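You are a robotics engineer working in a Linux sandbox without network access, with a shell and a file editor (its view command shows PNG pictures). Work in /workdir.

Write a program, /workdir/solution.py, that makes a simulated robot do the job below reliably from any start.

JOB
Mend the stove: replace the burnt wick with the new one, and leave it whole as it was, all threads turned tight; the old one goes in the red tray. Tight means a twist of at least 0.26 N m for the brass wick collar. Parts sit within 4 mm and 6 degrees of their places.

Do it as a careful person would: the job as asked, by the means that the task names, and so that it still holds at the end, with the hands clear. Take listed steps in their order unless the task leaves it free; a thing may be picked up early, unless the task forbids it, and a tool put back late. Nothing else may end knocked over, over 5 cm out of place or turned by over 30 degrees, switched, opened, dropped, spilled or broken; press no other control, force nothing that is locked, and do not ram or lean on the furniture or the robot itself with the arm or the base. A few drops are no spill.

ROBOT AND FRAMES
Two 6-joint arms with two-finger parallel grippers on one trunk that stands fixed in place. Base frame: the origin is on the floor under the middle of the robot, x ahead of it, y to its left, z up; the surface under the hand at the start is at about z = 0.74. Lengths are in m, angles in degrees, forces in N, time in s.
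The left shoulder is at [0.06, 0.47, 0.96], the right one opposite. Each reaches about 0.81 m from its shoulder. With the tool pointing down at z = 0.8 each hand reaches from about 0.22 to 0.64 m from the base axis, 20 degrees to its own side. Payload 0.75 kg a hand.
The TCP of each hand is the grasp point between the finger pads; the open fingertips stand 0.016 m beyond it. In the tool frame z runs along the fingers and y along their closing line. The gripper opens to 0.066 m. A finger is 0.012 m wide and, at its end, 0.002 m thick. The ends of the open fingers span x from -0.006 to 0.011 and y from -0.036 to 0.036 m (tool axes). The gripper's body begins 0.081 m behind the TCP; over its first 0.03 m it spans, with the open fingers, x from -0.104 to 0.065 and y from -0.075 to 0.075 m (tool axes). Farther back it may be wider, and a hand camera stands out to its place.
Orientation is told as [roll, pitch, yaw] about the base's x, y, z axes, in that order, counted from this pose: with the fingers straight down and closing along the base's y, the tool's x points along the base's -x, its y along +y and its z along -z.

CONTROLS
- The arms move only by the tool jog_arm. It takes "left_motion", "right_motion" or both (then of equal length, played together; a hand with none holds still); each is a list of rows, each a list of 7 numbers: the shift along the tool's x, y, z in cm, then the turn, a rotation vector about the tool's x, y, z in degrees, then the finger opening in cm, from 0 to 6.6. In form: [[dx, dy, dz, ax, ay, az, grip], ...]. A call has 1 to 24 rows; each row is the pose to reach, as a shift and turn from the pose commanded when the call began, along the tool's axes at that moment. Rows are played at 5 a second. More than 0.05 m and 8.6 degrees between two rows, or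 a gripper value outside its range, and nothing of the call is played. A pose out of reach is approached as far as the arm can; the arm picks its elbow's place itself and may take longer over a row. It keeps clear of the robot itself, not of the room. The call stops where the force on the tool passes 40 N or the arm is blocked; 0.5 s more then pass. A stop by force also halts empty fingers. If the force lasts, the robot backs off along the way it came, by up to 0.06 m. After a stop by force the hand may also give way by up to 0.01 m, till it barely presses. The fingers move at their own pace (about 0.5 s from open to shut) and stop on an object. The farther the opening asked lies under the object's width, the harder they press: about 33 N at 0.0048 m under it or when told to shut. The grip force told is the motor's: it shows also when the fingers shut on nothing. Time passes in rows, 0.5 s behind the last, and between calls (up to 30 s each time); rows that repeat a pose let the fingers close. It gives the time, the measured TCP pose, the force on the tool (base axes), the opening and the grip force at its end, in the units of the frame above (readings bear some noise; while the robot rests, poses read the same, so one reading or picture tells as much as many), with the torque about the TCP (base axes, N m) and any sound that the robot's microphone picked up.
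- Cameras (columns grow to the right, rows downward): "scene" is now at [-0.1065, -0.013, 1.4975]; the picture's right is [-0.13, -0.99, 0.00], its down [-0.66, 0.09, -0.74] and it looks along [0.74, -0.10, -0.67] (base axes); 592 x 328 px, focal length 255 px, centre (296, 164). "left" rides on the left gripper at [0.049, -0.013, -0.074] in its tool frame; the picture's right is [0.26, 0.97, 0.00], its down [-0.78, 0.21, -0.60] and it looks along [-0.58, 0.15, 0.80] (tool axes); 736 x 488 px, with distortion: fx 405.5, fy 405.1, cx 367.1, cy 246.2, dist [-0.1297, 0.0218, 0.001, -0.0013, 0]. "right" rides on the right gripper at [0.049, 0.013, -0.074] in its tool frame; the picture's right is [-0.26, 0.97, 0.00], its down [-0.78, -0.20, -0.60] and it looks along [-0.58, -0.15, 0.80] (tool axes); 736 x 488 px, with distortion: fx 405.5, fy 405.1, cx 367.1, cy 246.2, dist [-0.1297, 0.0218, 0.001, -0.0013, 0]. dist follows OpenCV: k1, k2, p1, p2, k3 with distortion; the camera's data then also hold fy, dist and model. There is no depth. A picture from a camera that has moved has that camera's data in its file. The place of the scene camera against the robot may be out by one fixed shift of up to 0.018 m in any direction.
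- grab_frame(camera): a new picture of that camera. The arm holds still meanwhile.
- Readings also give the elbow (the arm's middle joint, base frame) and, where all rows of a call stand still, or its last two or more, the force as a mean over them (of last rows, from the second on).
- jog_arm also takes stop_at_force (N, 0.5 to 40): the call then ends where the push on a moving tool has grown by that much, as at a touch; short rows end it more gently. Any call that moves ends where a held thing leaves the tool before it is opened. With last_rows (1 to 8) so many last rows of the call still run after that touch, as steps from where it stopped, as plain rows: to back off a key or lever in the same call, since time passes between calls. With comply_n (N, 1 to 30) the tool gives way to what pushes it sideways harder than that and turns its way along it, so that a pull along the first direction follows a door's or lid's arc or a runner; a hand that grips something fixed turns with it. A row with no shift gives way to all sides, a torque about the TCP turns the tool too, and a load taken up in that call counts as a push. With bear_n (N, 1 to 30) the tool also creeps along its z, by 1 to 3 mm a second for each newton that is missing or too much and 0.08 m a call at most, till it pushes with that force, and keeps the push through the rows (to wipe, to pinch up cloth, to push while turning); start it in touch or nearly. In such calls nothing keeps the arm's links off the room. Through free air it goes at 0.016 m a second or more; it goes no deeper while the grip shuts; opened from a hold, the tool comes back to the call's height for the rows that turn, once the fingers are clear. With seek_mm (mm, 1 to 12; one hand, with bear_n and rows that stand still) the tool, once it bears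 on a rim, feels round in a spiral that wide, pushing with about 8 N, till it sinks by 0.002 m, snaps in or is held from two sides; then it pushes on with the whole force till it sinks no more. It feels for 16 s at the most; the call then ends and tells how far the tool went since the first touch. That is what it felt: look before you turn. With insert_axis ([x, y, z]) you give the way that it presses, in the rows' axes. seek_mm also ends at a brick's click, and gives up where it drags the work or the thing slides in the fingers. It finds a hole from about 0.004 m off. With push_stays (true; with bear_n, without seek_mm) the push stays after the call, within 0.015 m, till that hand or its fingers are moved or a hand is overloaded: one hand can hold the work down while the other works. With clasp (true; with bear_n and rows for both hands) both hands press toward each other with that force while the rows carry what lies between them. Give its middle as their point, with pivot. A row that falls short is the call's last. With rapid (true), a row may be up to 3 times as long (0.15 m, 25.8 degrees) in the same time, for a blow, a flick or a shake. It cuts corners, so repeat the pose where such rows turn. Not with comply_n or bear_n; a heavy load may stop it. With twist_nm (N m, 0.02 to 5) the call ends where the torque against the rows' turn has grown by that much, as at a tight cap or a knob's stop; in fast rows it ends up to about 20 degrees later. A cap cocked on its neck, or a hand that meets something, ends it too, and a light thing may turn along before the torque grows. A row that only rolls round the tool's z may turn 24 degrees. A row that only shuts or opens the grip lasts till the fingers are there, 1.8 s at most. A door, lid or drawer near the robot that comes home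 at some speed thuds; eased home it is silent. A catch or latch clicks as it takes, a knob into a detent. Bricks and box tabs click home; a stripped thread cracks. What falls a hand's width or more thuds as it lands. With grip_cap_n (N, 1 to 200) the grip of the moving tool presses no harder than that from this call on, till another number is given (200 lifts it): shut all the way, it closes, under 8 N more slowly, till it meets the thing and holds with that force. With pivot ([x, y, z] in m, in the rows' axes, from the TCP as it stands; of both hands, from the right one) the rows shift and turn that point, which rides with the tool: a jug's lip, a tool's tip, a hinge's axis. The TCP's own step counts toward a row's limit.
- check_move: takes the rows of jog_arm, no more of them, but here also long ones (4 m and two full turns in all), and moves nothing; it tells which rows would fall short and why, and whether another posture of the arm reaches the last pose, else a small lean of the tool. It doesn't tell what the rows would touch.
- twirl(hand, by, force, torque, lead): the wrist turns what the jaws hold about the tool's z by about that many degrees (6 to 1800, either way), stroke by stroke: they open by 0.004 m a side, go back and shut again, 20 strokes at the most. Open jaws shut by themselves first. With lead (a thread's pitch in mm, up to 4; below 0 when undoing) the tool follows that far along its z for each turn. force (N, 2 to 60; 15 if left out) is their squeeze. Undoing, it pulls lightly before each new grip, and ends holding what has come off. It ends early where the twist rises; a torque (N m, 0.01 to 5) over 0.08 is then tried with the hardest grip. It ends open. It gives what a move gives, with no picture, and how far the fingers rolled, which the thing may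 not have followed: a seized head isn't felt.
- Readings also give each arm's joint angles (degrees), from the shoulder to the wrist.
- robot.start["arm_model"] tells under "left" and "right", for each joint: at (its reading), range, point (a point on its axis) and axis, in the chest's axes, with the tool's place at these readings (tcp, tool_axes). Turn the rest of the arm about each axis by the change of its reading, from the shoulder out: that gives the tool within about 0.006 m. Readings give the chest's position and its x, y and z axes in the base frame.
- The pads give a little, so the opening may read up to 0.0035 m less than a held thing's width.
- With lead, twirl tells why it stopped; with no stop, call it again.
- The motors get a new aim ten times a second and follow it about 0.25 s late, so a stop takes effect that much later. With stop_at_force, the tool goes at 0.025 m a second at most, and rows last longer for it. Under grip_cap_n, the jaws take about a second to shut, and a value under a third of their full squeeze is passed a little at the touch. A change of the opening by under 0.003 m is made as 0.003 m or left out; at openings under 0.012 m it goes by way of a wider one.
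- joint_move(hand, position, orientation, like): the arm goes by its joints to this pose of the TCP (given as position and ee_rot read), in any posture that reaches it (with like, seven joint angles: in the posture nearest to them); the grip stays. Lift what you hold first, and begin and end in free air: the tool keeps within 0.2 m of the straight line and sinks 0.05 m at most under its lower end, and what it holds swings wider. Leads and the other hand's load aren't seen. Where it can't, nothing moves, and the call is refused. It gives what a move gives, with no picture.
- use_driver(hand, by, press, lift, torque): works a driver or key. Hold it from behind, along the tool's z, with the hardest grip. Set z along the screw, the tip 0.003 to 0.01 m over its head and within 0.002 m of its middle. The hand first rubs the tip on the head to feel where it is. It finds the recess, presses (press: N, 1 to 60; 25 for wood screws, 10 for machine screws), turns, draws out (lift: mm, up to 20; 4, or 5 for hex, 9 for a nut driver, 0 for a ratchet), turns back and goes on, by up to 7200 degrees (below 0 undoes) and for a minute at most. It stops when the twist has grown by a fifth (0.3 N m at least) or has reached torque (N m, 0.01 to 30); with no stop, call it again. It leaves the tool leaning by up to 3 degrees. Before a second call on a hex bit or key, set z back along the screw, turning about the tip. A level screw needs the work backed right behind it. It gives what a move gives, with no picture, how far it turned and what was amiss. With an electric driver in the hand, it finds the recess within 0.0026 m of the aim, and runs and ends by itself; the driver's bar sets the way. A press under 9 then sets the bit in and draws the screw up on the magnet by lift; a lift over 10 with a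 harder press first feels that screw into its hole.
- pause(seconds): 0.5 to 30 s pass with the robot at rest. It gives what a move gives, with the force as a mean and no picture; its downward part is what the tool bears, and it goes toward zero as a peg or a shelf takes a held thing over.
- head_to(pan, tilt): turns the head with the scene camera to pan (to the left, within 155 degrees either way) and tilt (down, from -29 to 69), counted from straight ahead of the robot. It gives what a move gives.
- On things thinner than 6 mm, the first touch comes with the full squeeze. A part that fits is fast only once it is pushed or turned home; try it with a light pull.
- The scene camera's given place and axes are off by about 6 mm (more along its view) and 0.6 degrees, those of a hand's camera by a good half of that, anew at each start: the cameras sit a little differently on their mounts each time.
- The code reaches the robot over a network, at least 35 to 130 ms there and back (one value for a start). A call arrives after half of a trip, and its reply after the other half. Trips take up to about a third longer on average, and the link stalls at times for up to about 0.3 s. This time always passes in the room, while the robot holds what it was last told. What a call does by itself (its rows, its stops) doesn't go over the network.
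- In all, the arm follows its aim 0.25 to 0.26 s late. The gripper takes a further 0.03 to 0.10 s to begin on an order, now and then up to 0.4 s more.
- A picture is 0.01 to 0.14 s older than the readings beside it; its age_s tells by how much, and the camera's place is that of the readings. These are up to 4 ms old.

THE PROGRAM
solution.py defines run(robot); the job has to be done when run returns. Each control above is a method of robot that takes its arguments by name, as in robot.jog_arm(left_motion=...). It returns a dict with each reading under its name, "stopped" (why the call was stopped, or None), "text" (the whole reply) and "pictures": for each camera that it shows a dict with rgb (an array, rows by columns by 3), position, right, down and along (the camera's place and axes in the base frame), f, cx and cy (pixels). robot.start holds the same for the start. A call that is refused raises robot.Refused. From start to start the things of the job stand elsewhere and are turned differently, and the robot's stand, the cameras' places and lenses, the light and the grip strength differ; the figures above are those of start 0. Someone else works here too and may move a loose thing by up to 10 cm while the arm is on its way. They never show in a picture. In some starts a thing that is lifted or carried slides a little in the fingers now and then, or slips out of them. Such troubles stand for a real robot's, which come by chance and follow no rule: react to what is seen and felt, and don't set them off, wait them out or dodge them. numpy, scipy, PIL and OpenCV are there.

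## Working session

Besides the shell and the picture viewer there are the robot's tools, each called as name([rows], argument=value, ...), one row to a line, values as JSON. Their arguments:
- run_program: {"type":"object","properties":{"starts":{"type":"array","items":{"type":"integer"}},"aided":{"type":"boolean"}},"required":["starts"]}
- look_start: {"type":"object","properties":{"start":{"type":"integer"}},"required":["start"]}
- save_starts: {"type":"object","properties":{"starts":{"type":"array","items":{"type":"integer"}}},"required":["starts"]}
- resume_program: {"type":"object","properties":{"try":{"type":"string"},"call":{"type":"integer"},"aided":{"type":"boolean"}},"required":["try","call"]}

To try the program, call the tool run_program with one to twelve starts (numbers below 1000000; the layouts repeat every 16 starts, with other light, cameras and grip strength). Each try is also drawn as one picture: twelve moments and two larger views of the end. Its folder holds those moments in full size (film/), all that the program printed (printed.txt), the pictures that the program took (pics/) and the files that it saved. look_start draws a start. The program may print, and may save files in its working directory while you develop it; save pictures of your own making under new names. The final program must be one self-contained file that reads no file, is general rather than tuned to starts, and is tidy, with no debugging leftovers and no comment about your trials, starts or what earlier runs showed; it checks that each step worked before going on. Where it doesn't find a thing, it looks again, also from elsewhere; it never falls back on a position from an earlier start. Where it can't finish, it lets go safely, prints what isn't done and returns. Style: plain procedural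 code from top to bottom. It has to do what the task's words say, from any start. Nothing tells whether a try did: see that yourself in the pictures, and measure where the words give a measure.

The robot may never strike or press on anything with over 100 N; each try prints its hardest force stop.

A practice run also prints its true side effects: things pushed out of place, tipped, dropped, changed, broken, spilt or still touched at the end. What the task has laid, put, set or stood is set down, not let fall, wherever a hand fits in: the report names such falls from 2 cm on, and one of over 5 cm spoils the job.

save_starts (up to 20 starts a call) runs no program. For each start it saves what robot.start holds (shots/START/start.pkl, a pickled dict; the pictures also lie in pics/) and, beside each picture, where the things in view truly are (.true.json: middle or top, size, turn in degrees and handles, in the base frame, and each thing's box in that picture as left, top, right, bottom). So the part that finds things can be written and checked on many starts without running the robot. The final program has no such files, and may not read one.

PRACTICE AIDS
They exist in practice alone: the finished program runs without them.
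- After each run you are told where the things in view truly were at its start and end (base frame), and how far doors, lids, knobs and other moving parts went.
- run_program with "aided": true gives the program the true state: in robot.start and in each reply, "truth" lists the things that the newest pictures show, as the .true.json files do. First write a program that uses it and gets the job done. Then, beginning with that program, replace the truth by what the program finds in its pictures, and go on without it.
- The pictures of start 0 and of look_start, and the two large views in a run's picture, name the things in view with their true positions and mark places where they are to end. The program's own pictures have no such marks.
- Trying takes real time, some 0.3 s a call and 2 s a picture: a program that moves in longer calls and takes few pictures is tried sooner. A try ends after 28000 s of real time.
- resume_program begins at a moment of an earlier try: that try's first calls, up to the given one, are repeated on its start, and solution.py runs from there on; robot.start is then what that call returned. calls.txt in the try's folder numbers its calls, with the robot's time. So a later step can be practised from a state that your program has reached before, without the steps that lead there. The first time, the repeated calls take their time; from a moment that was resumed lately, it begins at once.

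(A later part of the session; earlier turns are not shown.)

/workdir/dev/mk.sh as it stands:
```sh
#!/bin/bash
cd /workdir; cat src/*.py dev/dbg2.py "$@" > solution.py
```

View /workdir/runs/047_start89/film.png

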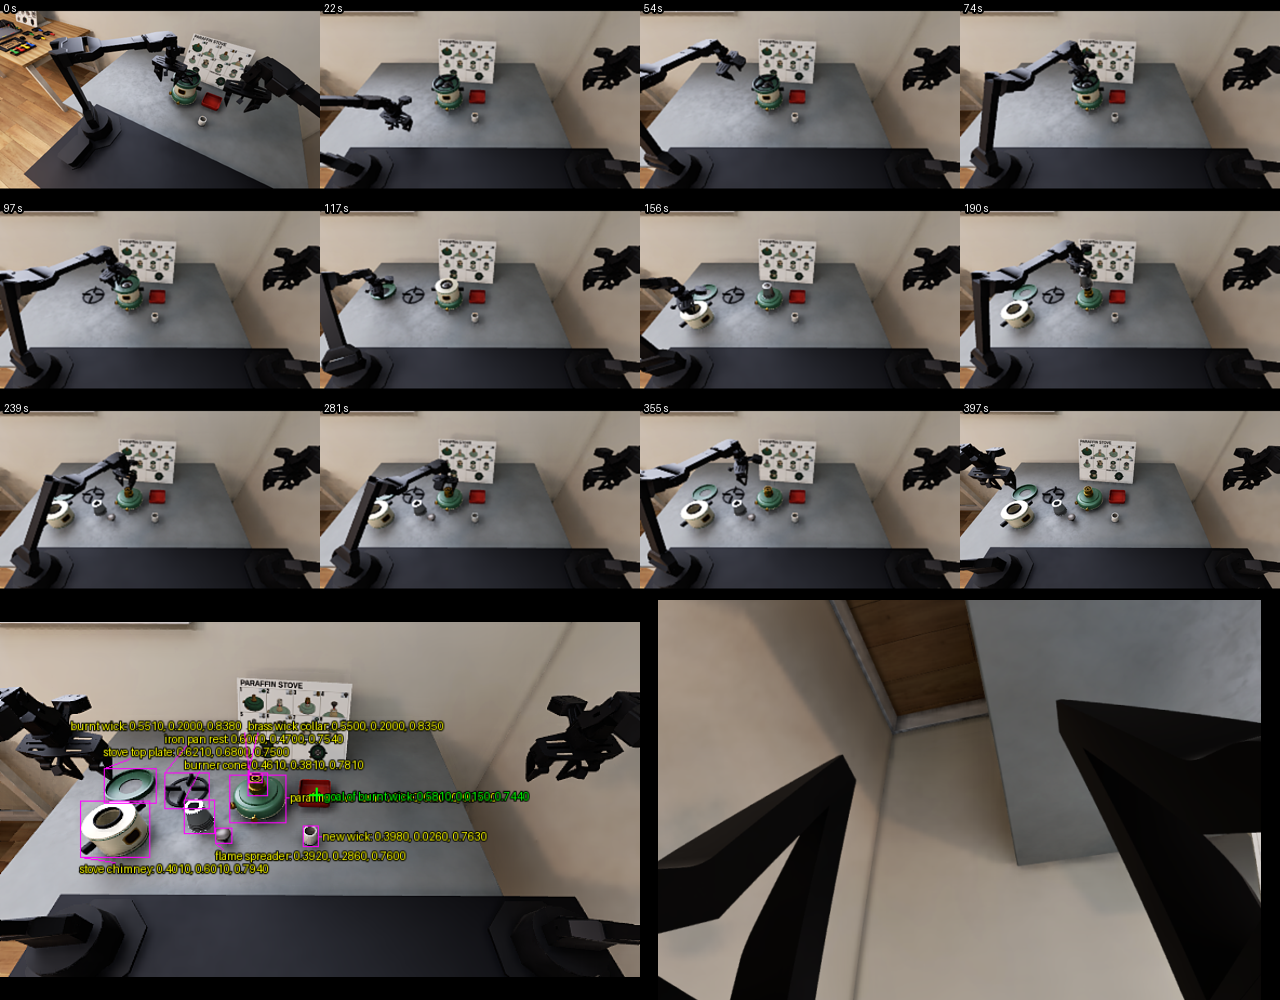

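View /workdir/runs/047_start94/film.png

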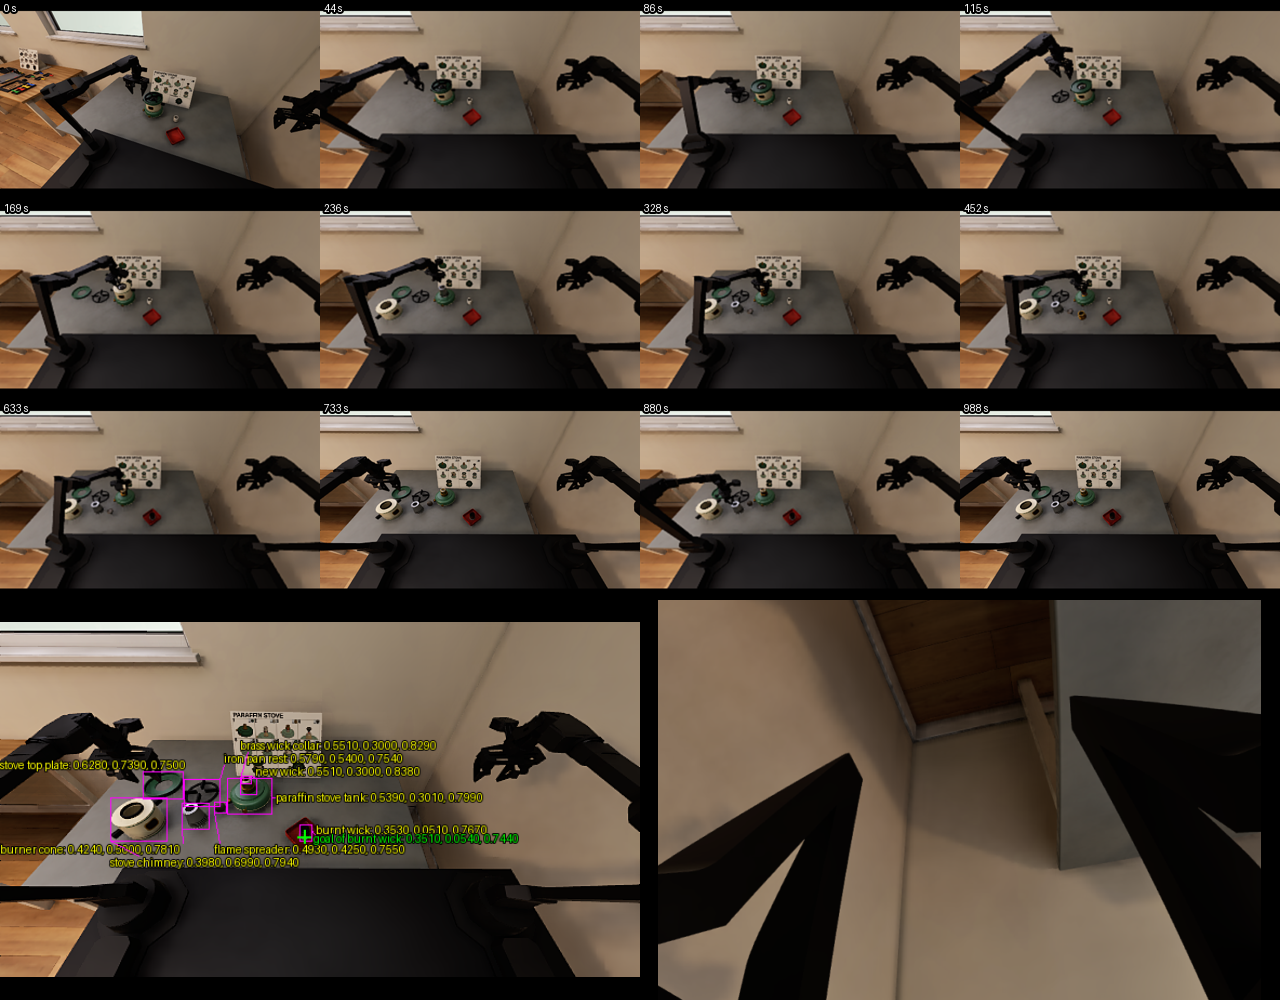

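```bash
cd /workdir && cat dev/dbg2.py; cat dev/sheetpics.py; ls runs/047_start94/pics | grep png | tail -75 | tr '\n' ' '; sed -n 888,1418p solution.py
```

```text
# ================= dev hooks
import pickle, time, os, traceback
np.set_printoptions(precision=4,suppress=True,linewidth=200)
def P(*a): open('dbg.txt','a').write(' '.join(str(x) for x in a)+'\n')
DBG=Record(n=0,calls=0,t=0,truth={},depth=0,t0=time.time(),last=None)
TN={'tank':'paraffin stove tank','red tray':'red tray','burnt wick':'burnt wick','new wick':'new wick','wick collar':'collar','flame spreader':'spreader','burner cone':'cone','chimney':'chimney','top plate':'top plate','pan rest':'pan rest'}
def fmt(T): return f"{(T[:3,3]*1000).round(1)} {turn_of(T).round(1)}"
class Spy:
    def __init__(s,r): s.r=r;s.start=r.start;s.Refused=r.Refused
    def __getattr__(s,k):
        def f(**kw):
            r=getattr(s.r,k)(**kw);DBG.calls+=1;DBG.last=r
            if 'time_s' in r: DBG.t=r['time_s']
            if k=='grab_frame': DBG.truth={x['name']:x for x in r.get('truth') or []}
            ex={a:b for a,b in r.items() if not a.startswith(('left_','right_','chest','head pan','time_s','text','pictures','truth','stopped','taken','stops so')) and 'joints allow' not in a}
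            if r.get('stopped') or ex: P('  #',DBG.calls,k,'stopped:',r.get('stopped'),ex);r['stopped']=r.get('stopped') and r['stopped'][:20]
            return r
        return f
def snap(): return pickle.dumps({k:v for k,v in vars(world).items() if k!='robot'})
def save_state(tag):
    os.makedirs('s',exist_ok=True);open(f's/{DBG.calls:03d}_{tag.replace(" ","_")}.pkl','wb').write(snap())
class _U(pickle.Unpickler):
    def find_class(s,m,n): return Record if n=='Record' else super().find_class(m,n)
def load_state(robot,path):
    vars(world).update(_U(open(path,'rb')).load());world.robot=Spy(robot);DBG.calls=int(os.path.basename(path)[:3])
import sys,types
_m=sys.modules.setdefault('recmod',types.ModuleType('recmod'));_m.Record=Record;Record.__module__='recmod'
def keepview(v,name):
    DBG.n+=1;v['id']=DBG.n;os.makedirs('v',exist_ok=True)
    pickle.dump(dict(pic=dict(rgb=v['rgb'].astype('uint8'),f=v['focal'][0],fy=v['focal'][1],cx=v['centre'][0],cy=v['centre'][1],dist=v['dist']),pose=v['pose'],cover=v['cover'],hand=name,truth=DBG.truth,call=DBG.calls,world=snap()),open(f'v/{DBG.n:03d}.pkl','wb'))
    P('  '*DBG.depth+f'look {DBG.n} {name} call {DBG.calls}');return v
_look=look;_lfh=look_from_head
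def look(arm): return keepview(_look(arm),arm.name)
def look_from_head(p,t): return keepview(_lfh(p,t),'scene')
def truth_of(th):
    for n,x in DBG.truth.items():
        if TN.get(th.name,'?') in n and 'centre' in x and 'goal' not in n:
            return f"truth d={((middle_of(th)-x['centre'])*1000).round(0)} tilt {x.get('tilt')} yaw {x.get('yaw')}"
    return ''
def armstat(arm):
    s,t=gap_between(tool_at(arm,arm.aim),tool(arm))
    return f"p={(tool(arm)[:3,3]*1000).round(1)} err={(s*1000).round(1)} {norm(t):.1f}deg F={DBG.last and DBG.last.get(arm.name+'_force')} Tz={arm.torque[2]} gap={arm.gap*1000:.1f}"
def short(a): return getattr(a,'name','hold') if isinstance(a,Record) else (str(round(float(a),4)) if isinstance(a,(int,float,np.floating)) else '.')
def hook(name,after=None,enter=True,state=False):
    fn=globals()[name]
    def w(*a,**k):
        head=f"{name}({','.join(short(x) for x in a)}{','+str(k) if k else ''})";c0=DBG.calls
        if state: save_state(name+'_'+'_'.join(short(x) for x in a))
        if enter: P('  '*DBG.depth+head,f'[call {DBG.calls} t {DBG.t:.0f} real {time.time()-DBG.t0:.0f}]')
        DBG.depth+=enter
        try: r=fn(*a,**k)
        except (Trouble,GiveUp) as e:
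            if not getattr(e,'seen',0): P('  '*DBG.depth+'!!',head,e);e.seen=1
            raise
        finally: DBG.depth-=enter
        if after: P('  '*DBG.depth+head,'->',after(r,c0,*a))
        return r
    globals()[name]=w
_locate=locate
def locate(*a,**k):
    r=_locate(*a,**k);DBG.fit=(r,a[2]);return r
def fitstat(th):
    r,f=DBG.fit;c=(0,0,th.height/2)
    return f"sh {r['share']:.2f} n {r['count']:.0f} moved {((apply(r['frame'],c)-apply(f,c))*1000).round(1)} {turn_of(r['frame']@inv(f)).round(1)} at {(th.frame[:3,3]*1000).round(1)} tilt {tilt_of(th.frame):.1f} yaw {bearing(th.frame[:,0])-90:.1f} {truth_of(th)}"
hook('observe',lambda r,c,v,th,*a:f"{r} "+(fitstat(th) if r is not None else ''),False)
hook('observe_held',lambda r,c,v,arm,*a:f'{r} at {(arm.held.frame[:3,3]*1000).round(1)} tilt {tilt_of(arm.held.frame):.1f} last '+fitstat(arm.held),False)
hook('measure_turn',lambda r,c,arm,part:f"yaw {bearing(part.frame[:,0])-90:.1f} tank {bearing(world.tank.frame[:,0])-90:.1f} truth {ty('chimney')} {ty('tank')}",False)
hook('triangulate',lambda r,c,th,*a:f"sh {r[0]['share']:.2f} {r[1]['share']:.2f} ev {r[0]['evidence']+r[1]['evidence']:.0f} {(apply(r[1]['frame'],(0,0,th.height/2))*1000).round()} tilt {tilt_of(r[1]['frame']):.0f}",False)
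hook('note_found',lambda r,c,th,*a:f'fallen {th.fallen} on {th.on and th.on.name} {truth_of(th)}',False)
hook('sight_stove',lambda r,c,*a:fitstat(world.tank),False)
hook('search',lambda r,c,v,th,*a:[f"sh {x['share']:.2f} li {x['likeness']:.2f} n {x['count']:.0f} {(x['frame'][:3,3]*1000).round()} tilt {tilt_of(x['frame']):.0f} yaw {bearing(x['frame'][:,0]):.0f}" for x in r[:3]],False)
hook('solve_calibration',lambda r,c,arm,*a:f"miss {r[1]:.2f} off {r[0][0].round(2)} shift {(r[0][1]*1000).round(1)} stove {fmt(r[0][2])} mount {fmt(inv(arm.mount)@r[0][3])}",False)
hook('calibrate_mount',lambda r,c,arm:fmt(arm.mount),False)
hook('choose_pick',lambda r,c,part,*a:f"{r[0].name} {'foot' if r[1] is part.foot else 'top' if r[1] is part.top else 'side'} lean {min(tilt_of(r[2]),180-tilt_of(r[2])):.0f} world lean {180-tilt_of(part.frame@r[2]):.0f} q {posture(r[0],part.frame@r[2]).round()} cpu {time.process_time():.0f}",False)
for _n in('move','travel','settle','roll','set_fingers','press'): hook(_n,lambda r,c,arm,*a:f"{r or ''} calls {DBG.calls-c} {armstat(arm)} q6={arm.angles[5]:.1f}",False)
for _n in('grasp','nudge','set_down','lift_off','wiggle','let_go','put_aside','find','grip_collar','survey','hand_over','come_in'): hook(_n)
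for _n in('lower','collar_is_free','inspect'): hook(_n,lambda r,*a:r)
hook('collar_height',lambda r,*a:round(r*1000,2),False)
for _n in('try_to_bring','unscrew_collar','run_collar_down','tighten_collar','true_up'): hook(_n,state=True)
hook('is_missing',lambda r,c,v,th:f'{r} '+fitstat(th),False)
_ip=in_place
def in_place(part,base):
    r=_ip(part,base)
    if r or (base and part.on is base and part.known): P('  in_place',part.name,base and base.name,r,base and fmt(inv(place_on(part,base))@part.frame))
    return r
_run=run
def run(robot):
    try: _run(Spy(robot))
    except Exception: P(traceback.format_exc());raise
    P('END calls',DBG.calls,'t',DBG.t,'real',round(time.time()-DBG.t0),'cpu',round(time.process_time()))
def load_view_state(robot,path):
    import io
    d=pickle.load(open(path,'rb'));vars(world).update(_U(io.BytesIO(d['world'])).load());world.robot=Spy(robot);DBG.calls=d['call'];DBG.n=int(os.path.basename(path)[:3])
    for a in world.arms.values():
        if a.name+'_position' in robot.start: take_reading(a,robot.start)
def ty(n):
    return next((f"{x.get('yaw')}/{x['centre']}" for k,x in DBG.truth.items() if n in k and 'centre' in x),None)
START=int(os.getcwd().split('start')[-1]) if 'start' in os.getcwd() else -1
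import sys,cv2,numpy as np,glob,os
run=sys.argv[1]; ns=sys.argv[2:]
ims=[]
for n in ns:
    f=glob.glob(f'/workdir/runs/{run}/pics/{int(n):03d}_*.png')[0]
    im=cv2.imread(f); im=cv2.resize(im,(490,325)); im=(255*(im/255)**0.7).astype('uint8')
    cv2.putText(im,n,(5,22),0,0.8,(0,0,255),2); ims.append(im)
while len(ims)%3: ims.append(np.zeros_like(ims[0]))
cv2.imwrite('/workdir/pics/m.png',np.vstack([np.hstack(ims[i:i+3]) for i in range(0,len(ims),3)]))
065_left.png 076_left.png 083_left.png 086_left.png 099_left.png 107_left.png 110_left.png 112_left.png 125_left.png 128_left.png 130_left.png 142_left.png 148_left.png 151_left.png 157_left.png 164_left.png 166_left.png 172_left.png 183_left.png 196_left.png 208_left.png 215_left.png 220_left.png 227_left.png 229_left.png 237_left.png 239_left.png 247_left.png 249_left.png 256_left.png 270_left.png 272_left.png 282_left.png 295_left.png 296_left.png 298_left.png 306_left.png 316_left.png 330_left.png 345_left.png 355_left.png 369_left.png 371_left.png 373_left.png 375_left.png 378_scene.png 380_left.png 382_left.png 384_left.png 386_left.png 389_left.png 391_left.png 393_left.png 395_left.png 397_left.png 399_left.png 402_left.png 404_left.png 406_left.png 408_left.png 410_left.png 412_left.png 415_left.png 417_left.png 419_left.png 421_left.png 423_left.png 425_left.png 428_left.png 430_left.png 432_left.png 434_left.png 436_left.png 438_left.png 441_left.png 
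# ---------------------------------------------------------------- looking

SEEN = 0.35     # the share of a model's edges that must match for the thing to count as seen
SURE = 0.47     # the same where it was not expected just so
FAINT = 0.27    # and where it is all but certain to be there


def finger_cover(gap):
    """Solids, in the tool's frame, that take in all of the fingers that the hand camera can see."""
    wedge = [(9, -1, 17), (-3, -1, 17), (9, 2.7, 17), (-3, 2.7, 17), (-21, -1, -70), (-21, 30, -70),
             (20.5, 27, -40), (20.5, -1, -40), (19.5, 30, -70)]
    knuckle = [(x, y, z) for x, z in ((18, -34), (25, -38), (28.5, -45), (27, -53), (18, -70), (5, -70))
               for y in (2, 27)]
    return both_fingers(wedge, 'unknown', gap) + both_fingers(knuckle, 'unknown', gap)


def both_fingers(corners, colour, gap):
    return [hull([(x, side * y, z) for x, y, z in corners], colour, pose((0, side * gap / 2, 0))) for side in (1, -1)]


def look(arm):
    """A picture of the hand camera, with its pose and what hides parts of it."""
    view = prepare(world.robot.grab_frame(camera=arm.name)['pictures'][arm.name])
    view.update(pose=tool(arm) @ arm.mount, cover=moved(inv(arm.mount), finger_cover(arm.gap)))
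    return view


def look_from_head(pan, tilt):
    for arm in world.arms.values():
        if not arm.held:
            go_to_rest(arm)
    call('head_to', pan=pan, tilt=tilt)
    picture = world.robot.grab_frame(camera='scene')['pictures']['scene']
    return dict(prepare(picture), pose=pose(world.head_error) @ camera_pose(picture), cover=[])


def viewing_pose(arm, target, distance, lean=0, turn=0, spin=0):
    """A pose within reach, as near as may be to the one asked for, from which the hand camera faces target."""
    for scale, more in product((1, 0.85, 1.2, 0.7, 1.45), (0, 10, 20, 30, -15, -30, -45)):
        axes = hand_pose((0, 0, 0), heading_to(arm, target) + turn, lean + more, spin)
        camera = axes @ arm.mount
        eye = target - scale * distance * camera[:3, 2]
        goal = pose(eye - camera[:3, 3]) @ axes
        hidden = np.interp(STAND_TOP, (target[2], eye[2]), (target[0], eye[0])) < STAND_FRONT + 0.02
        if not hidden and reachable(arm, goal) and shortfall(arm, posture(arm, goal), OPEN, obstacles(), CLEARANCE) < 0:
            return goal
    return None


def look_at(arm, target, distance, **way):
    arm.opening = OPEN
    goal = viewing_pose(arm, target, distance, **way)
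    if goal is None:
        raise Trouble(f'the {arm.name} hand cannot get a view of {np.round(target, 2)}')
    go_to_rest(other_arm(arm))
    travel(arm, goal)
    return look(arm)


def seen_from(view, frame, solids, others):
    """Solids at frame, all that may hide them, and the way up, in the camera's frame."""
    camera = inv(view['pose'])
    return moved(camera @ frame, solids), view['cover'] + moved(camera, others), camera[:3, 2]


def locate(view, solids, frame, free, others=(), tries=3):
    """Fits solids that lie near frame; `free` are twists in the base frame. Gives the fit, with the new frame."""
    camera = inv(view['pose'])
    turns = free[:, 3:] @ camera[:3, :3].T
    twists = np.c_[free[:, :3] @ camera[:3, :3].T + np.cross(camera[:3, 3], turns), turns]
    result = fit(view, *seen_from(view, frame, solids, others), twists, (camera @ frame)[:3, 3], tries)
    result['frame'] = view['pose'] @ result['motion'] @ camera @ frame
    return result


def surroundings(without):
    """The solids, in the base frame, of all known things but these; the tray counts only up to its floor."""
    return STAND + [solid for thing in world.things if root(thing).known and thing not in without
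                    for solid in moved(raised(thing.frame, thing.floor and thing.floor - thing.height), thing.solids)]


def in_sight(view, solids, frame, others):
    return len(visible_edges(view, *seen_from(view, frame, solids, others))[0]) >= 30


def observe(view, thing, shifts, turns, frame=None, least=SEEN):
    """Measures a thing, with what rests on it, near where it should be: True, False, or None if it is hidden."""
    frame = thing.frame if frame is None else frame
    solids, others = pile_solids(thing), surroundings(pile(thing))
    if not in_sight(view, solids, frame, others):
        return None
    result = locate(view, solids, frame, freedoms(pose(apply(frame, (0, 0, thing.height / 2))), shifts, turns), others)
    if result['share'] < least:
        return False
    shift_pile(thing, result['frame'])
    return True


def flat_on_table(thing):
    return pose((*thing.frame[:2, 3], world.table), (0, 0, bearing(thing.frame[:, 0])))


def observe_standing(view, thing, shift=0.006):
    """Measures a thing that stands flat on the table."""
    return observe(view, thing, (shift, shift, 0.0015), (0.4, 0.4, 3 if thing.period else 0), flat_on_table(thing))


def still_standing(view, thing, shift):
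    """The same from a poor angle or from afar, where a shift of a few millimetres is put down to the view."""
    before = thing.frame
    seen = observe_standing(view, thing, shift)
    if norm(thing.frame[:2, 3] - before[:2, 3]) < 0.005:
        shift_pile(thing, before)
    return seen is not False


def is_missing(view, part):
    """Whether a part that is partly covered fails to show where it should."""
    others, free = surroundings([part]), freedoms(pose(middle_of(part)), 0.0015, (1, 1, 2))
    return in_sight(view, part.solids, part.frame, others) and (
        locate(view, part.solids, part.frame, free, others)['share'] < SEEN + 0.05)


def observe_held(view, arm, room=0.0):
    """Measures how the held part sits in the fingers, where it may have slid or swivelled; tells whether it shows."""
    part, hand, fits = arm.held, tool(arm), []
    slides = [(slide, 0, 2) for slide in (0.006, 0.012, 0.018)]
    swivels = [(0, swivel, 2) for swivel in (-12, 12, -24, 24)]
    for slide, swivel, scale in [(0, 0, 1), (0, 0, 3)] + slides + swivels:
        frame = raised(hand @ pose(turn=(0, swivel, 0)) @ inv(arm.grip), -slide)
        free = freedoms(hand, np.hypot(np.array([0.002, 0.001, 0.002]) * scale, room), np.array([2, 3, 2]) * scale)
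        fits.append(locate(view, part.solids, frame, free, surroundings([part])))
        if fits[0]['share'] > SURE + 0.1:
< truncated lines 244-361 >
        if len(sightings) >= (3 if stove_fixed else 5):
            if miss < 1.5:
                arm.mount, arm.calibrated = mount, True
                world.table = world.table if stove_fixed else stove[2, 3]
                return
            del sightings[worst]
    raise GiveUp(f'the {arm.name} arm could not be calibrated on the stove')


# ---------------------------------------------------------------- finding

HEAD_VIEWS = (0, 48), (25, 42), (-25, 42), (10, 58)
WORK_AREA = np.array([0.45, 0.0])


def tipped(thing, tilt, yaw):
    """The thing's frame when it is tilted so far toward the heading yaw, with its middle at the origin."""
    return pose(turn=(0, 0, yaw)) @ pose(turn=(0, tilt, 0)) @ pose((0, 0, -thing.height / 2))


def resting_pose(thing, tilt, yaw):
    """The same, standing on the origin."""
    body = thing.solids[0]
    outline = np.insert(body['points'], 1, 0, axis=1)
    lowest = apply(tipped(thing, tilt, 0) @ body['at'], outline)[:, 2].min()
    return raised(tipped(thing, tilt, yaw), max(-lowest, thing.height / 2 * abs(np.cos(np.radians(tilt)))))


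def spins(thing, frames):
    """These frames, each in the turns about its own axis that a search must try for a square or four-barred thing."""
    return [spun(frame, yaw) for frame in frames for yaw in (range(0, 90, 15) if thing.period == 90 else [0])]


def attitudes(thing):
    """The ways in which a thing may rest on the table."""
    ways = [np.eye(4)]
    if thing.fallen:
        lying = min(range(55, 110), key=lambda tilt: apply(resting_pose(thing, tilt, 0), (0, 0, thing.height / 2))[2])
        ways.append(resting_pose(thing, 180, 0))
        ways += [resting_pose(thing, lying, yaw) for yaw in range(0, 360, 20) if thing.height > 0.03]
    return spins(thing, ways)


def on_table(place):
    return STAND_FRONT < place[0] < world.far_edge


def slants(patch, blur):
    """How clearly, and in which direction, each pixel of a patch lies on an edge, whatever its colours."""
    patch = np.asarray(patch, np.float32)
    sharp, smooth = (cv2.GaussianBlur(patch, (0, 0), sigma) for sigma in (blur, 4))
    down, right = np.gradient(sharp @ OPPONENT.T, axis=(0, 1))
    doubled = ((right + 1j * down) ** 2).sum(2) / (smooth.mean(2) + 0.3 * patch.mean() + 1) ** 2
    doubled /= np.abs(doubled) + 0.002
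    return np.dstack([doubled.real, doubled.imag]).astype(np.float32)


def fan(centre, step, count):
    """A square grid of points, `step` apart, that lie round centre on a sphere about the camera."""
    across = unit(np.cross((0, 1, 0), centre))
    offsets = square(count) @ (step * np.array([across, np.cross(unit(centre), across), (0, 0, 0)]))
    angles = norm(offsets, axis=2, keepdims=True) / norm(centre)
    return centre * np.cos(angles) + offsets * np.sinc(angles / np.pi)


def scan(view, model, frames, side, nearer=np.inf):
    """Compares a square of the view with the model's looks at each frame; gives likeness, frame and line of sight.

    Known things hide the view where they are nearer than `nearer`.
    """
    camera = inv(view['pose'])
    step, half = model.size / 14, 18
    centre = apply(camera @ frames[0], model.middle)
    grid = fan(centre, step, half + int(0.7 * side / step))
    pixels = project(view, grid).astype(np.float32)
    zoom = step * view['focal'][0] / centre[2]
    patch = cv2.remap(cv2.GaussianBlur(view['rgb'], (0, 0), 0.4 * zoom), pixels, None, cv2.INTER_LINEAR,
                      borderMode=cv2.BORDER_REPLICATE)
    rays = (grid / np.maximum(grid[..., 2:], 1e-3))[::2, ::2]
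    depths = cast(view['cover'] + moved(camera, model.others), rays.reshape(-1, 3), camera[:3, 2])[0]
    hidden = maximum_filter(depths.reshape(rays.shape[:2]) * norm(rays, axis=2) < nearer, 2)
    hidden = hidden.repeat(2, 0).repeat(2, 1)[:len(grid), :len(grid)]
    seen = slants(patch, 0.8) * (in_picture(view, pixels) & ~hidden)[..., None]
    for frame in frames:
        rays = fan(apply(camera @ frame, model.middle), step, half).reshape(-1, 3)
        depths, colours = cast(moved(camera @ frame, model.solids), rays / rays[:, 2:], camera[:3, 2])
        outline = maximum_filter(np.isfinite(depths).reshape(2 * half + 1, -1), 5).astype(np.float32)
        expected = slants(np.nan_to_num(colours, nan=40).reshape(*outline.shape, 3), np.hypot(0.9, 0.7 / zoom))
        expected *= outline[..., None]
        energy = cv2.matchTemplate((seen ** 2).sum(2), outline, cv2.TM_CCORR) + 0.1 * outline.sum()
        scores = cv2.matchTemplate(seen, expected, cv2.TM_CCORR) / (norm(expected) + 1e-6) / np.sqrt(energy)
        for row, column in np.argwhere((scores == maximum_filter(scores, 9)) & (scores > 0.15)):
            yield scores[row, column], frame, view['pose'][:3, :3] @ grid[row + half, column + half]


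def likeliest(guesses, count):
    return sorted(guesses, key=lambda guess: -guess[0])[:count]


def scattered(guesses, eye, model):
    """The likeliest guesses along each of the few likeliest lines of sight."""
    chosen = []
    for count in (16, 10, 6, 4)[:len(guesses)]:
        sights = np.array([unit(apply(guess[1], model.middle) - eye) for guess in guesses])
        best = max(range(len(guesses)), key=lambda k: guesses[k][0])
        near = norm(sights - sights[best], axis=1) < model.size / norm(guesses[best][1][:3, 3] - eye)
        chosen += likeliest(compress(guesses, near), count)
        guesses = list(compress(guesses, ~near))
        if not guesses:
            break
    return chosen


def guess_on_table(view, thing, model, centre, span):
    """Poses on the table within `span` of centre that look like the thing, with their freedoms."""
    eye, centre, ways = view['pose'][:3, 3], np.r_[centre[:2], world.table], attitudes(thing)
    side, upright, lying, upturned = 0.2 * norm(centre - eye), [], [], []
    for cell in centre + side * square(int(span / side + 0.5)).reshape(-1, 3):
        shown = in_picture(view, project(view, apply(inv(view['pose']), cell)), -20)
        if shown and any(on_table(cell + (k * side / 2, 0, 0)) for k in (-1, 1)):
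            for likeness, frame, sight in scan(view, model, [pose(cell) @ way for way in ways], side):
                middle = apply(frame, model.middle)
                place = eye + sight * (middle[2] - eye[2]) / sight[2]
                if np.abs(place - middle).max() < 0.65 * side and on_table(place):
                    kind = (upright, lying, upturned)[round(tilt_of(frame) / 90)]
                    turns = (1, 1, 6) if kind is upright else (3, 3, 8)
                    free = freedoms(pose(place), (model.size / 12, model.size / 12, 0.003), turns)
                    kind.append((likeness, pose(place - middle) @ frame, free))
    return likeliest(upright, 4) + likeliest(lying, 9) + likeliest(upturned, 4)


def guess_leaning(view, part, model, centre, span):
    """Poses on or against other things within `span` of centre that look like the part, with their freedoms."""
    eye, around, guesses = view['pose'][:3, 3], obstacles(part)[len(STAND_EDGE):], []
    aim, depth = unit(centre - eye), eye[2] - world.table
    ways = spins(part, [tipped(part, tilt, yaw) for tilt in range(0, 181, 20)
                        for yaw in np.linspace(0, 360, int(18 * np.sin(np.radians(tilt))) + 1, endpoint=False)])
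    for distance in np.hypot(depth, norm((centre - eye)[:2]) + span) / 1.12 ** np.arange(10):
        frames = [pose(eye + distance * aim) @ way for way in ways]
        for likeness, frame, sight in scan(view, model, frames, span + model.size, distance - model.size / 3):
            place = eye + sight
            if likeness > 0.25 and place[2] > world.table + 0.01 and cdist([place], around).min() < model.size:
                swing = np.degrees(np.arccos(min(aim @ unit(sight), 1))) * unit(np.cross(aim, sight))
                frame = pose(eye, swing) @ pose(-eye) @ frame
                if overlap(part, frame, around, 0) > -0.015:
                    about = pose(place, view['pose'][:3, :3])
                    guesses.append((likeness, frame, freedoms(about, (model.size / 10, model.size / 10, 0.012), 8)))
    return scattered(guesses, eye, model)


def is_other_wick(thing, frame):
    """Whether a find of one wick is only the other one."""
    other = {world.old_wick: world.new_wick, world.new_wick: world.old_wick}.get(thing)
    return bool(other) and norm(apply(frame, (0, 0, thing.height / 2)) - middle_of(other)) < 0.03


def ranked(fits):
    return sorted(fits, key=lambda result: -result['share'] - result['likeness'])


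def search(view, thing, centre, span):
    """Where a thing may have come to rest within `span` of centre: different fits, the best first."""
    solids = pile_solids(thing)
    top = max((inv(thing.frame) @ other.frame)[2, 3] + other.height for other in pile(thing))
    model = Record(solids=[solid for solid in solids if is_round(solid) or thing.period == 90],
                   others=surroundings(pile(thing)), middle=np.array([0, 0, top / 2]),
                   size=np.hypot(thing.radius, top / 2))
    guesses = guess_on_table(view, thing, model, centre, span)
    if thing.fallen and view['cover']:
        guesses += guess_leaning(view, thing, model, centre, span)
        guesses += [(0.65, seat, freedoms(seat, 0.004, 4)) for seat in spins(thing, [place_on(thing, thing.guide)])]
    results = []
    for result in ranked(dict(locate(view, model.solids, frame, free, model.others, 1), likeness=likeness, free=free)
                         for likeness, frame, free in guesses):
        ends = [apply(other['frame'], [(0, 0, 0), (0, 0, 0.05)]) for other in [result] + results]
        new = all(norm(other - ends[0], axis=1).max() > 0.01 for other in ends[1:])
        if new and result['count'] > 4 and len(results) < 10 and not is_other_wick(thing, result['frame']):
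            results.append(result)
    for result in results:
        if thing.period and any(map(is_round, solids)):
            result['frame'] = best_yaw(view, solids, result['frame'], thing.period, model.others)
        result.update(locate(view, solids, result['frame'], result['free'], model.others))
    least = SURE + 0.05 if view['cover'] and not thing.fallen else SEEN
    return ranked(result for result in results if result['share'] > least and result['count'] > 6)


def survey():
    """Notes roughly where the head camera shows the stove, the tray and the new wick."""
    wanted = [world.tank, world.tray, world.new_wick]
    for pan, tilt in HEAD_VIEWS:
        view = look_from_head(pan, tilt)
        for thing in wanted:
            for result in [] if thing.known else search(view, thing, WORK_AREA, 0.75)[:1]:
                shift_pile(thing, result['frame'])
                thing.known = True
        if all(thing.known for thing in wanted):
            return
    if not world.tank.known:
        raise GiveUp('the stove is nowhere to be seen')


def triangulate(part, frame, first, second):
    """Fits a part in two views by turns, free to slide along the other's line of sight; gives the last two fits."""
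    fits = [dict(frame=frame)]
    for view, other, scale in ((second, first, 3), (first, second, 1.5), (second, first, 1)):
        about = pose(apply(fits[-1]['frame'], (0, 0, part.height / 2)), other['pose'][:3, :3])
        free = freedoms(about, (0.003, 0.003, 0.004 * scale), 2 * scale)
        fits.append(locate(view, part.solids, fits[-1]['frame'], free, surroundings([part])))
    return fits[-2:]


def look_again(arm, part, first, frames):
    """Tries the likely frames of a fallen part, place by place, in a view from another side; gives one or None."""
    middle, last = (0, 0, part.height / 2), part.frame
    for _ in range(3):
        if not frames:
            break
        part.frame, place = frames[0], apply(frames[0], middle)
        turns = (turn for turn in (-50, 50, -25, 25, 0) if viewing_pose(arm, place, 0.26, turn=turn) is not None)
        views = [look_at(arm, place, 0.26, turn=turn) for turn in islice(turns, 1)]
        part.frame = last
        near = [norm(apply(frame, middle) - place) < 0.07 for frame in frames]
        pairs = [triangulate(part, frame, first, second) for frame in compress(frames, near) for second in views]
        for pair in sorted(pairs, key=lambda pair: -sum(result['evidence'] for result in pair)):
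            shares = [result['share'] * (result['count'] > 6) for result in pair]
            if min(shares) > SEEN and sum(shares) > 1 and not is_other_wick(part, pair[1]['frame']):
                return pair[1]['frame']
        frames = list(compress(frames, np.logical_not(near)))
    return None


def note_found(thing, frame):
    """Takes a thing's pose; a part that has landed on its seat or on its foot no longer counts as fallen."""
    alike = [spun(frame, yaw) for yaw in range(0, 360, thing.period or 10)]
    shift_pile(thing, min(alike, key=lambda other: norm(gap_between(thing.frame, other)[1])))
    thing.known = True
    if thing.fallen and is_seated(thing):
        thing.on, thing.fallen = thing.guide, False
        centre_on_guide(thing)
    elif tilt_of(frame) < 4 and abs(frame[2, 3] - world.table) < 0.004:
        thing.fallen = False


def inspect(thing, place, span, distance):
    """Searches round a place with a hand camera; tells whether the thing is there."""
    place = np.r_[place[:2], max(place[2], world.table + thing.height / 2)]
    for arm in sorted(world.arms.values(), key=lambda arm: norm(place - shoulder(arm)) - 0.25 * arm.calibrated):
        if viewing_pose(arm, place, distance) is not None:
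            calibrate(arm)
            view = look_at(arm, place, distance)
            if thing.fallen:
                still_standing(view, world.tank, 0.006)
            frames = [result['frame'] for result in search(view, thing, place, span)]
            frame = look_again(arm, thing, view, frames) if thing.fallen else next(iter(frames), None)
            if frame is not None:
                note_found(thing, frame)
            break
    return thing.known


def find(thing):
    """Looks for a lost thing: round its last place, then with the head, then all over the table."""
    if on_table(middle_of(thing)) and inspect(thing, middle_of(thing), 0.16, 0.32):
        return
    thing.fallen = thing.guide is not None
    for pan, tilt in HEAD_VIEWS[:2]:
        for result in search(look_from_head(pan, tilt), thing, WORK_AREA, 0.75)[:2]:
            if inspect(thing, result['frame'][:3, 3], 0.06, 0.28):
                return
    x, y, _ = world.tank.frame[:3, 3]
    places = [np.array([ahead, y + aside, 0]) for ahead in np.linspace(STAND_FRONT + 0.07, x + 0.03, 3)
              for aside in np.arange(-3, 4) * 0.19]
    for place in sorted(places, key=lambda place: norm((place - middle_of(thing))[:2])):
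        if inspect(thing, place, 0.16, 0.34):
            return
    raise GiveUp(f'the {thing.name} is nowhere to be found')


# ---------------------------------------------------------------- planning
```

```bash
cd /workdir && ls runs/047_start94/pics | grep png | head -30 | tr '\n' ' '; grep -n grab runs/047_start94/calls.txt | awk '{printf "%s:%s ",$1,$2}'; python dev/sheetpics.py 047_start94 148 151 183 196 208 220 296 306 330 371 375 382
```

```text
000_left.png 000_right.png 000_scene.png 005_scene.png 008_left.png 010_left.png 013_left.png 016_left.png 019_left.png 022_left.png 025_left.png 038_left.png 045_left.png 048_left.png 059_left.png 062_left.png 065_left.png 076_left.png 083_left.png 086_left.png 099_left.png 107_left.png 110_left.png 112_left.png 125_left.png 128_left.png 130_left.png 142_left.png 148_left.png 151_left.png 4:4:7.7 6:6:17.5 8:8:21.7 10:10:32.7 12:12:38.5 14:14:44.5 16:16:51.1 18:18:58.1 28:28:80.8 34:34:90.8 36:36:97.2 44:44:114.8 46:46:125.2 48:48:132.5 57:57:152.3 63:63:162.9 65:65:168.7 76:76:194.8 83:83:206.8 85:85:211.3 87:87:217.8 98:98:240.1 100:100:251.6 102:102:256.5 112:112:280.5 118:118:290.6 120:120:295.5 126:126:309.3 132:132:319.2 134:134:322.7 139:139:332.5 149:149:353.4 161:161:379.0 172:172:402.9 178:178:417.2 182:182:428.9 189:189:440.9 191:191:445.6 198:198:463.8 200:200:466.8 207:207:478.8 209:209:483.0 216:216:498.5 229:229:523.7 231:231:528.9 240:240:548.0 252:252:571.5 253:253:572.2 255:255:574.9 263:263:590.9 272:272:610.0 285:285:641.0 299:299:676.2 309:309:694.9 322:322:715.1 324:324:719.1 326:326:723.8 328:328:727.4 331:331:732.5 333:333:741.4 335:335:752.3 337:337:757.3 339:339:763.1 341:341:777.6 343:343:782.4 345:345:788.2 347:347:802.7 349:349:807.5 351:351:814.2 353:353:829.2 355:355:834.1 357:357:839.9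 359:359:854.1 361:361:858.8 363:363:865.9 365:365:880.1 367:367:885.1 369:369:890.8 371:371:905.9 373:373:911.0 375:375:917.0 377:377:932.0 379:379:936.9 381:381:942.7 383:383:957.5 385:385:962.3 387:387:968.3 389:389:981.8 
```

View /workdir/pics/m.png

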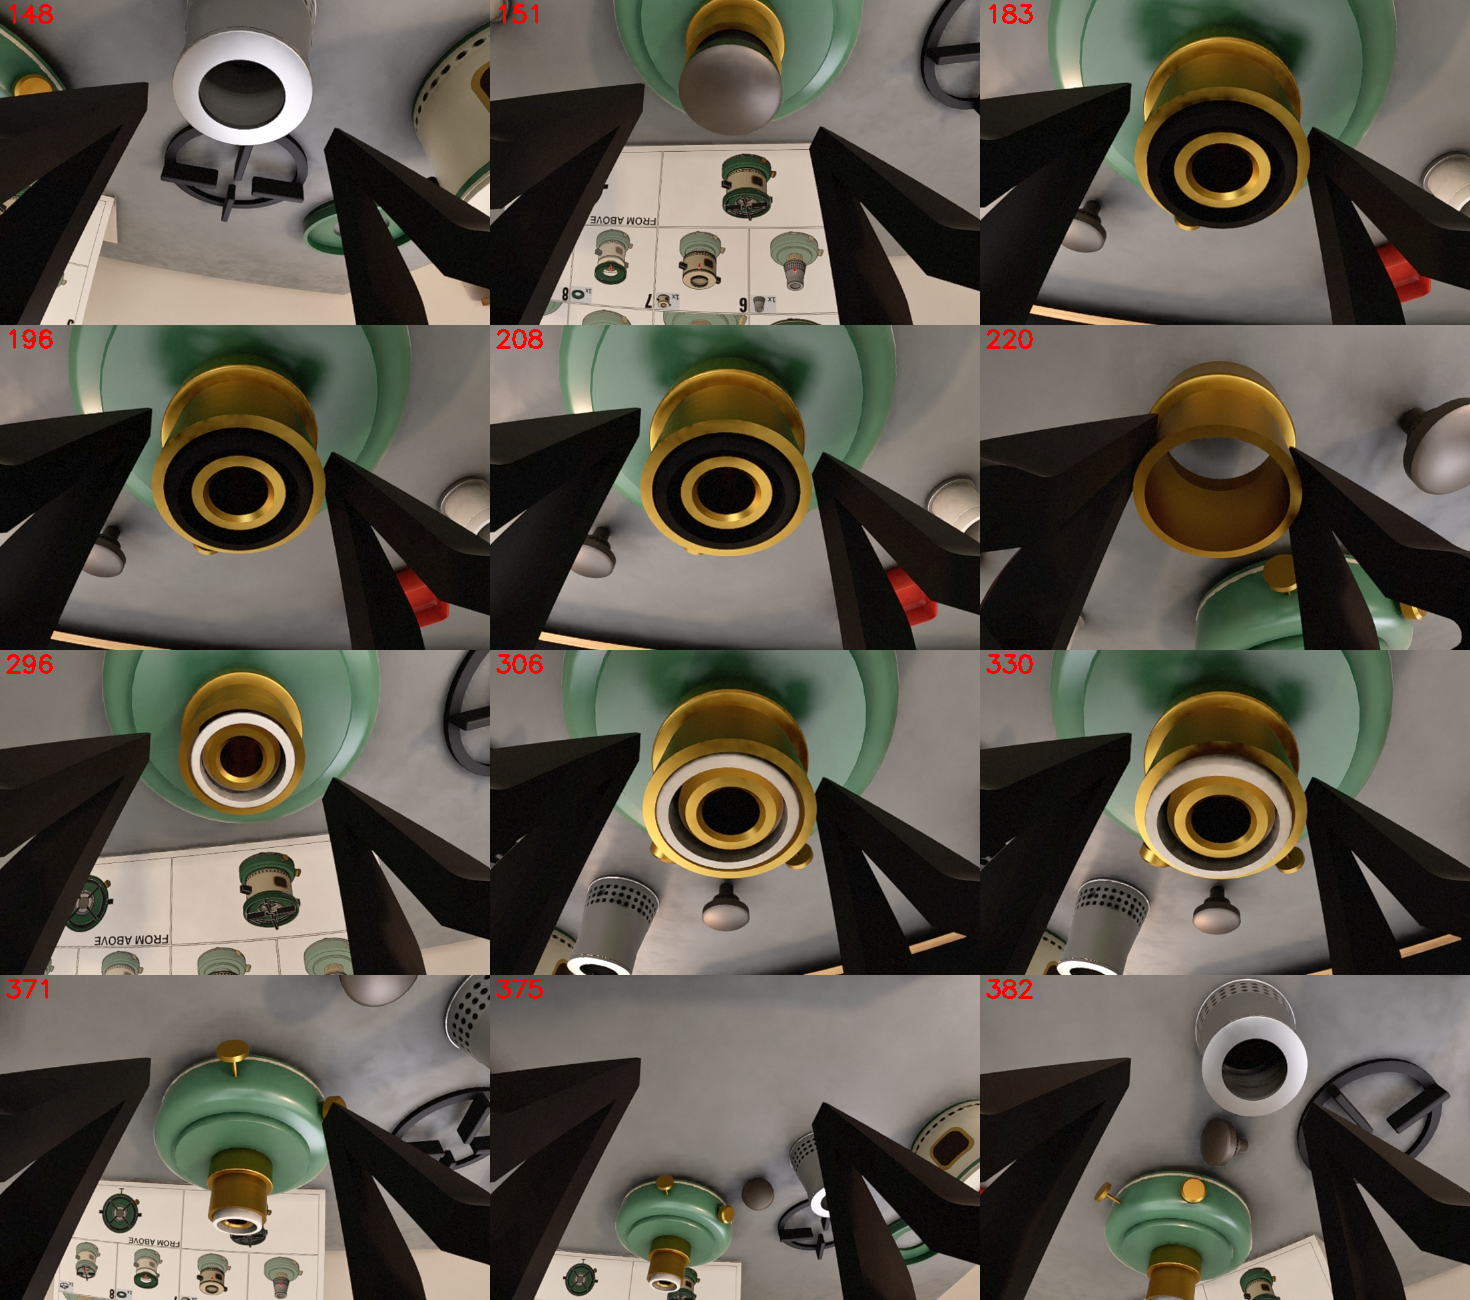

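```bash
cd /workdir && python dev/sheetpics.py 047_start94 355 369 371 373 375 378 380 384 386; sed -n 318,336p runs/047_start94/calls.txt
```

```text
318 709.6 s jog_arm
319 710.7 s jog_arm
320 712.4 s jog_arm
321 715.0 s jog_arm
322 715.1 s grab_frame
323 719.0 s jog_arm
324 719.1 s grab_frame
325 723.6 s jog_arm
326 723.8 s grab_frame
327 727.2 s jog_arm
328 727.4 s grab_frame
329 731.2 s jog_arm
330 732.4 s head_to
331 732.5 s grab_frame
332 741.2 s jog_arm
333 741.4 s grab_frame
334 752.2 s jog_arm
335 752.3 s grab_frame
336 757.2 s jog_arm
```

View /workdir/pics/m.png

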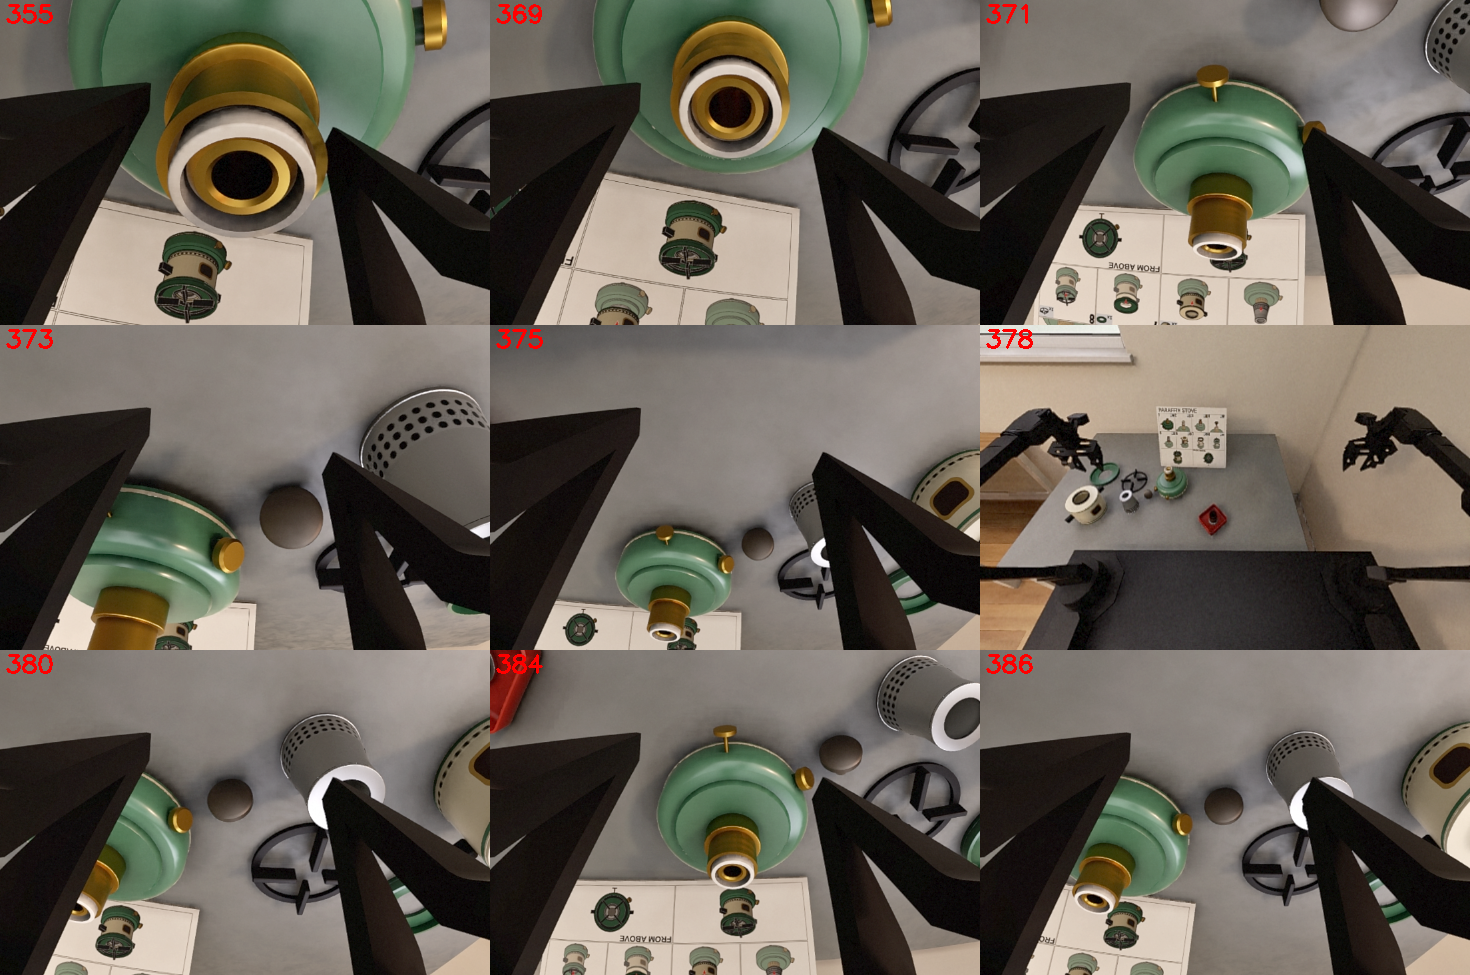

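```bash
cd /workdir && cp -r src src_047 && bash dev/mk.sh
```

```text
(no output)
```

run_program(starts=[89,94], aided=true)

```text
start 89: the program ran to its end; ended at 933 s after 443 calls; force stops 0; side effects: none; picture: runs/048_start89/film.png
truly, at the start (base frame, m): new wick middle [0.398, 0.026, 0.763], turned 147.0 degrees; flame spreader middle [0.55, 0.2, 0.86], turned -90.0 degrees; burner cone middle [0.55, 0.2, 0.844], turned -90.0 degrees; stove chimney middle [0.55, 0.2, 0.85], turned -90.0 degrees; stove top plate middle [0.55, 0.2, 0.902], turned -90.0 degrees; iron pan rest middle [0.55, 0.2, 0.913], turned -90.0 degrees; stove scrap top [0.581, 0.015, 0.744], turned 88.0 degrees; paraffin stove tank middle [0.538, 0.201, 0.799], turned -90.0 degrees; red tray middle [0.581, 0.015, 0.755], turned 88.0 degrees
truly, at the end (base frame, m): flame spreader middle [0.549, 0.2, 0.86], turned -91.0 degrees; burner cone middle [0.549, 0.201, 0.844], turned -89.0 degrees; stove chimney middle [0.55, 0.2, 0.85], turned -91.0 degrees; stove top plate middle [0.549, 0.201, 0.902], turned -89.0 degrees; iron pan rest middle [0.55, 0.202, 0.913], turned -90.0 degrees; burnt wick middle [0.581, 0.014, 0.767], turned -104.0 degrees; stove scrap top [0.582, 0.014, 0.744], turned 88.0 degrees; paraffin stove tank middle [0.537, 0.201, 0.799], turned -91.0 degrees
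Trying again: the chimney slipped out of the fingers.
The stove is mended.

start 94: the program ran to its end; ended at 1053 s after 477 calls; force stops 0; side effects: none; picture: runs/048_start94/film.png
truly, at the start (base frame, m): new wick middle [0.506, 0.081, 0.763], turned -32.0 degrees; flame spreader middle [0.55, 0.3, 0.86], turned -90.0 degrees; burner cone middle [0.55, 0.3, 0.844], turned -90.0 degrees; stove chimney middle [0.55, 0.3, 0.85], turned -90.0 degrees; stove top plate middle [0.55, 0.3, 0.902], turned -90.0 degrees; iron pan rest middle [0.55, 0.3, 0.913], turned -90.0 degrees; stove scrap top [0.351, 0.054, 0.744], turned -48.0 degrees; paraffin stove tank middle [0.538, 0.301, 0.799], turned -90.0 degrees; red tray middle [0.351, 0.054, 0.755], turned -48.0 degrees
truly, at the end (base frame, m): flame spreader middle [0.548, 0.299, 0.86], turned -92.0 degrees; burner cone middle [0.548, 0.298, 0.844], turned -97.0 degrees; stove chimney middle [0.549, 0.299, 0.85], turned -93.0 degrees; stove top plate middle [0.549, 0.299, 0.902], turned -91.0 degrees; iron pan rest middle [0.549, 0.298, 0.913], turned -96.0 degrees; burnt wick middle [0.351, 0.053, 0.767], turned -125.0 degrees; stove scrap top [0.352, 0.054, 0.744], turned -48.0 degrees; paraffin stove tank middle [0.537, 0.301, 0.799], turned -96.0 degrees
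Trying again: the top plate slipped out of the fingers.
Trying again: the top plate slipped out of the fingers.
The stove is mended.
```

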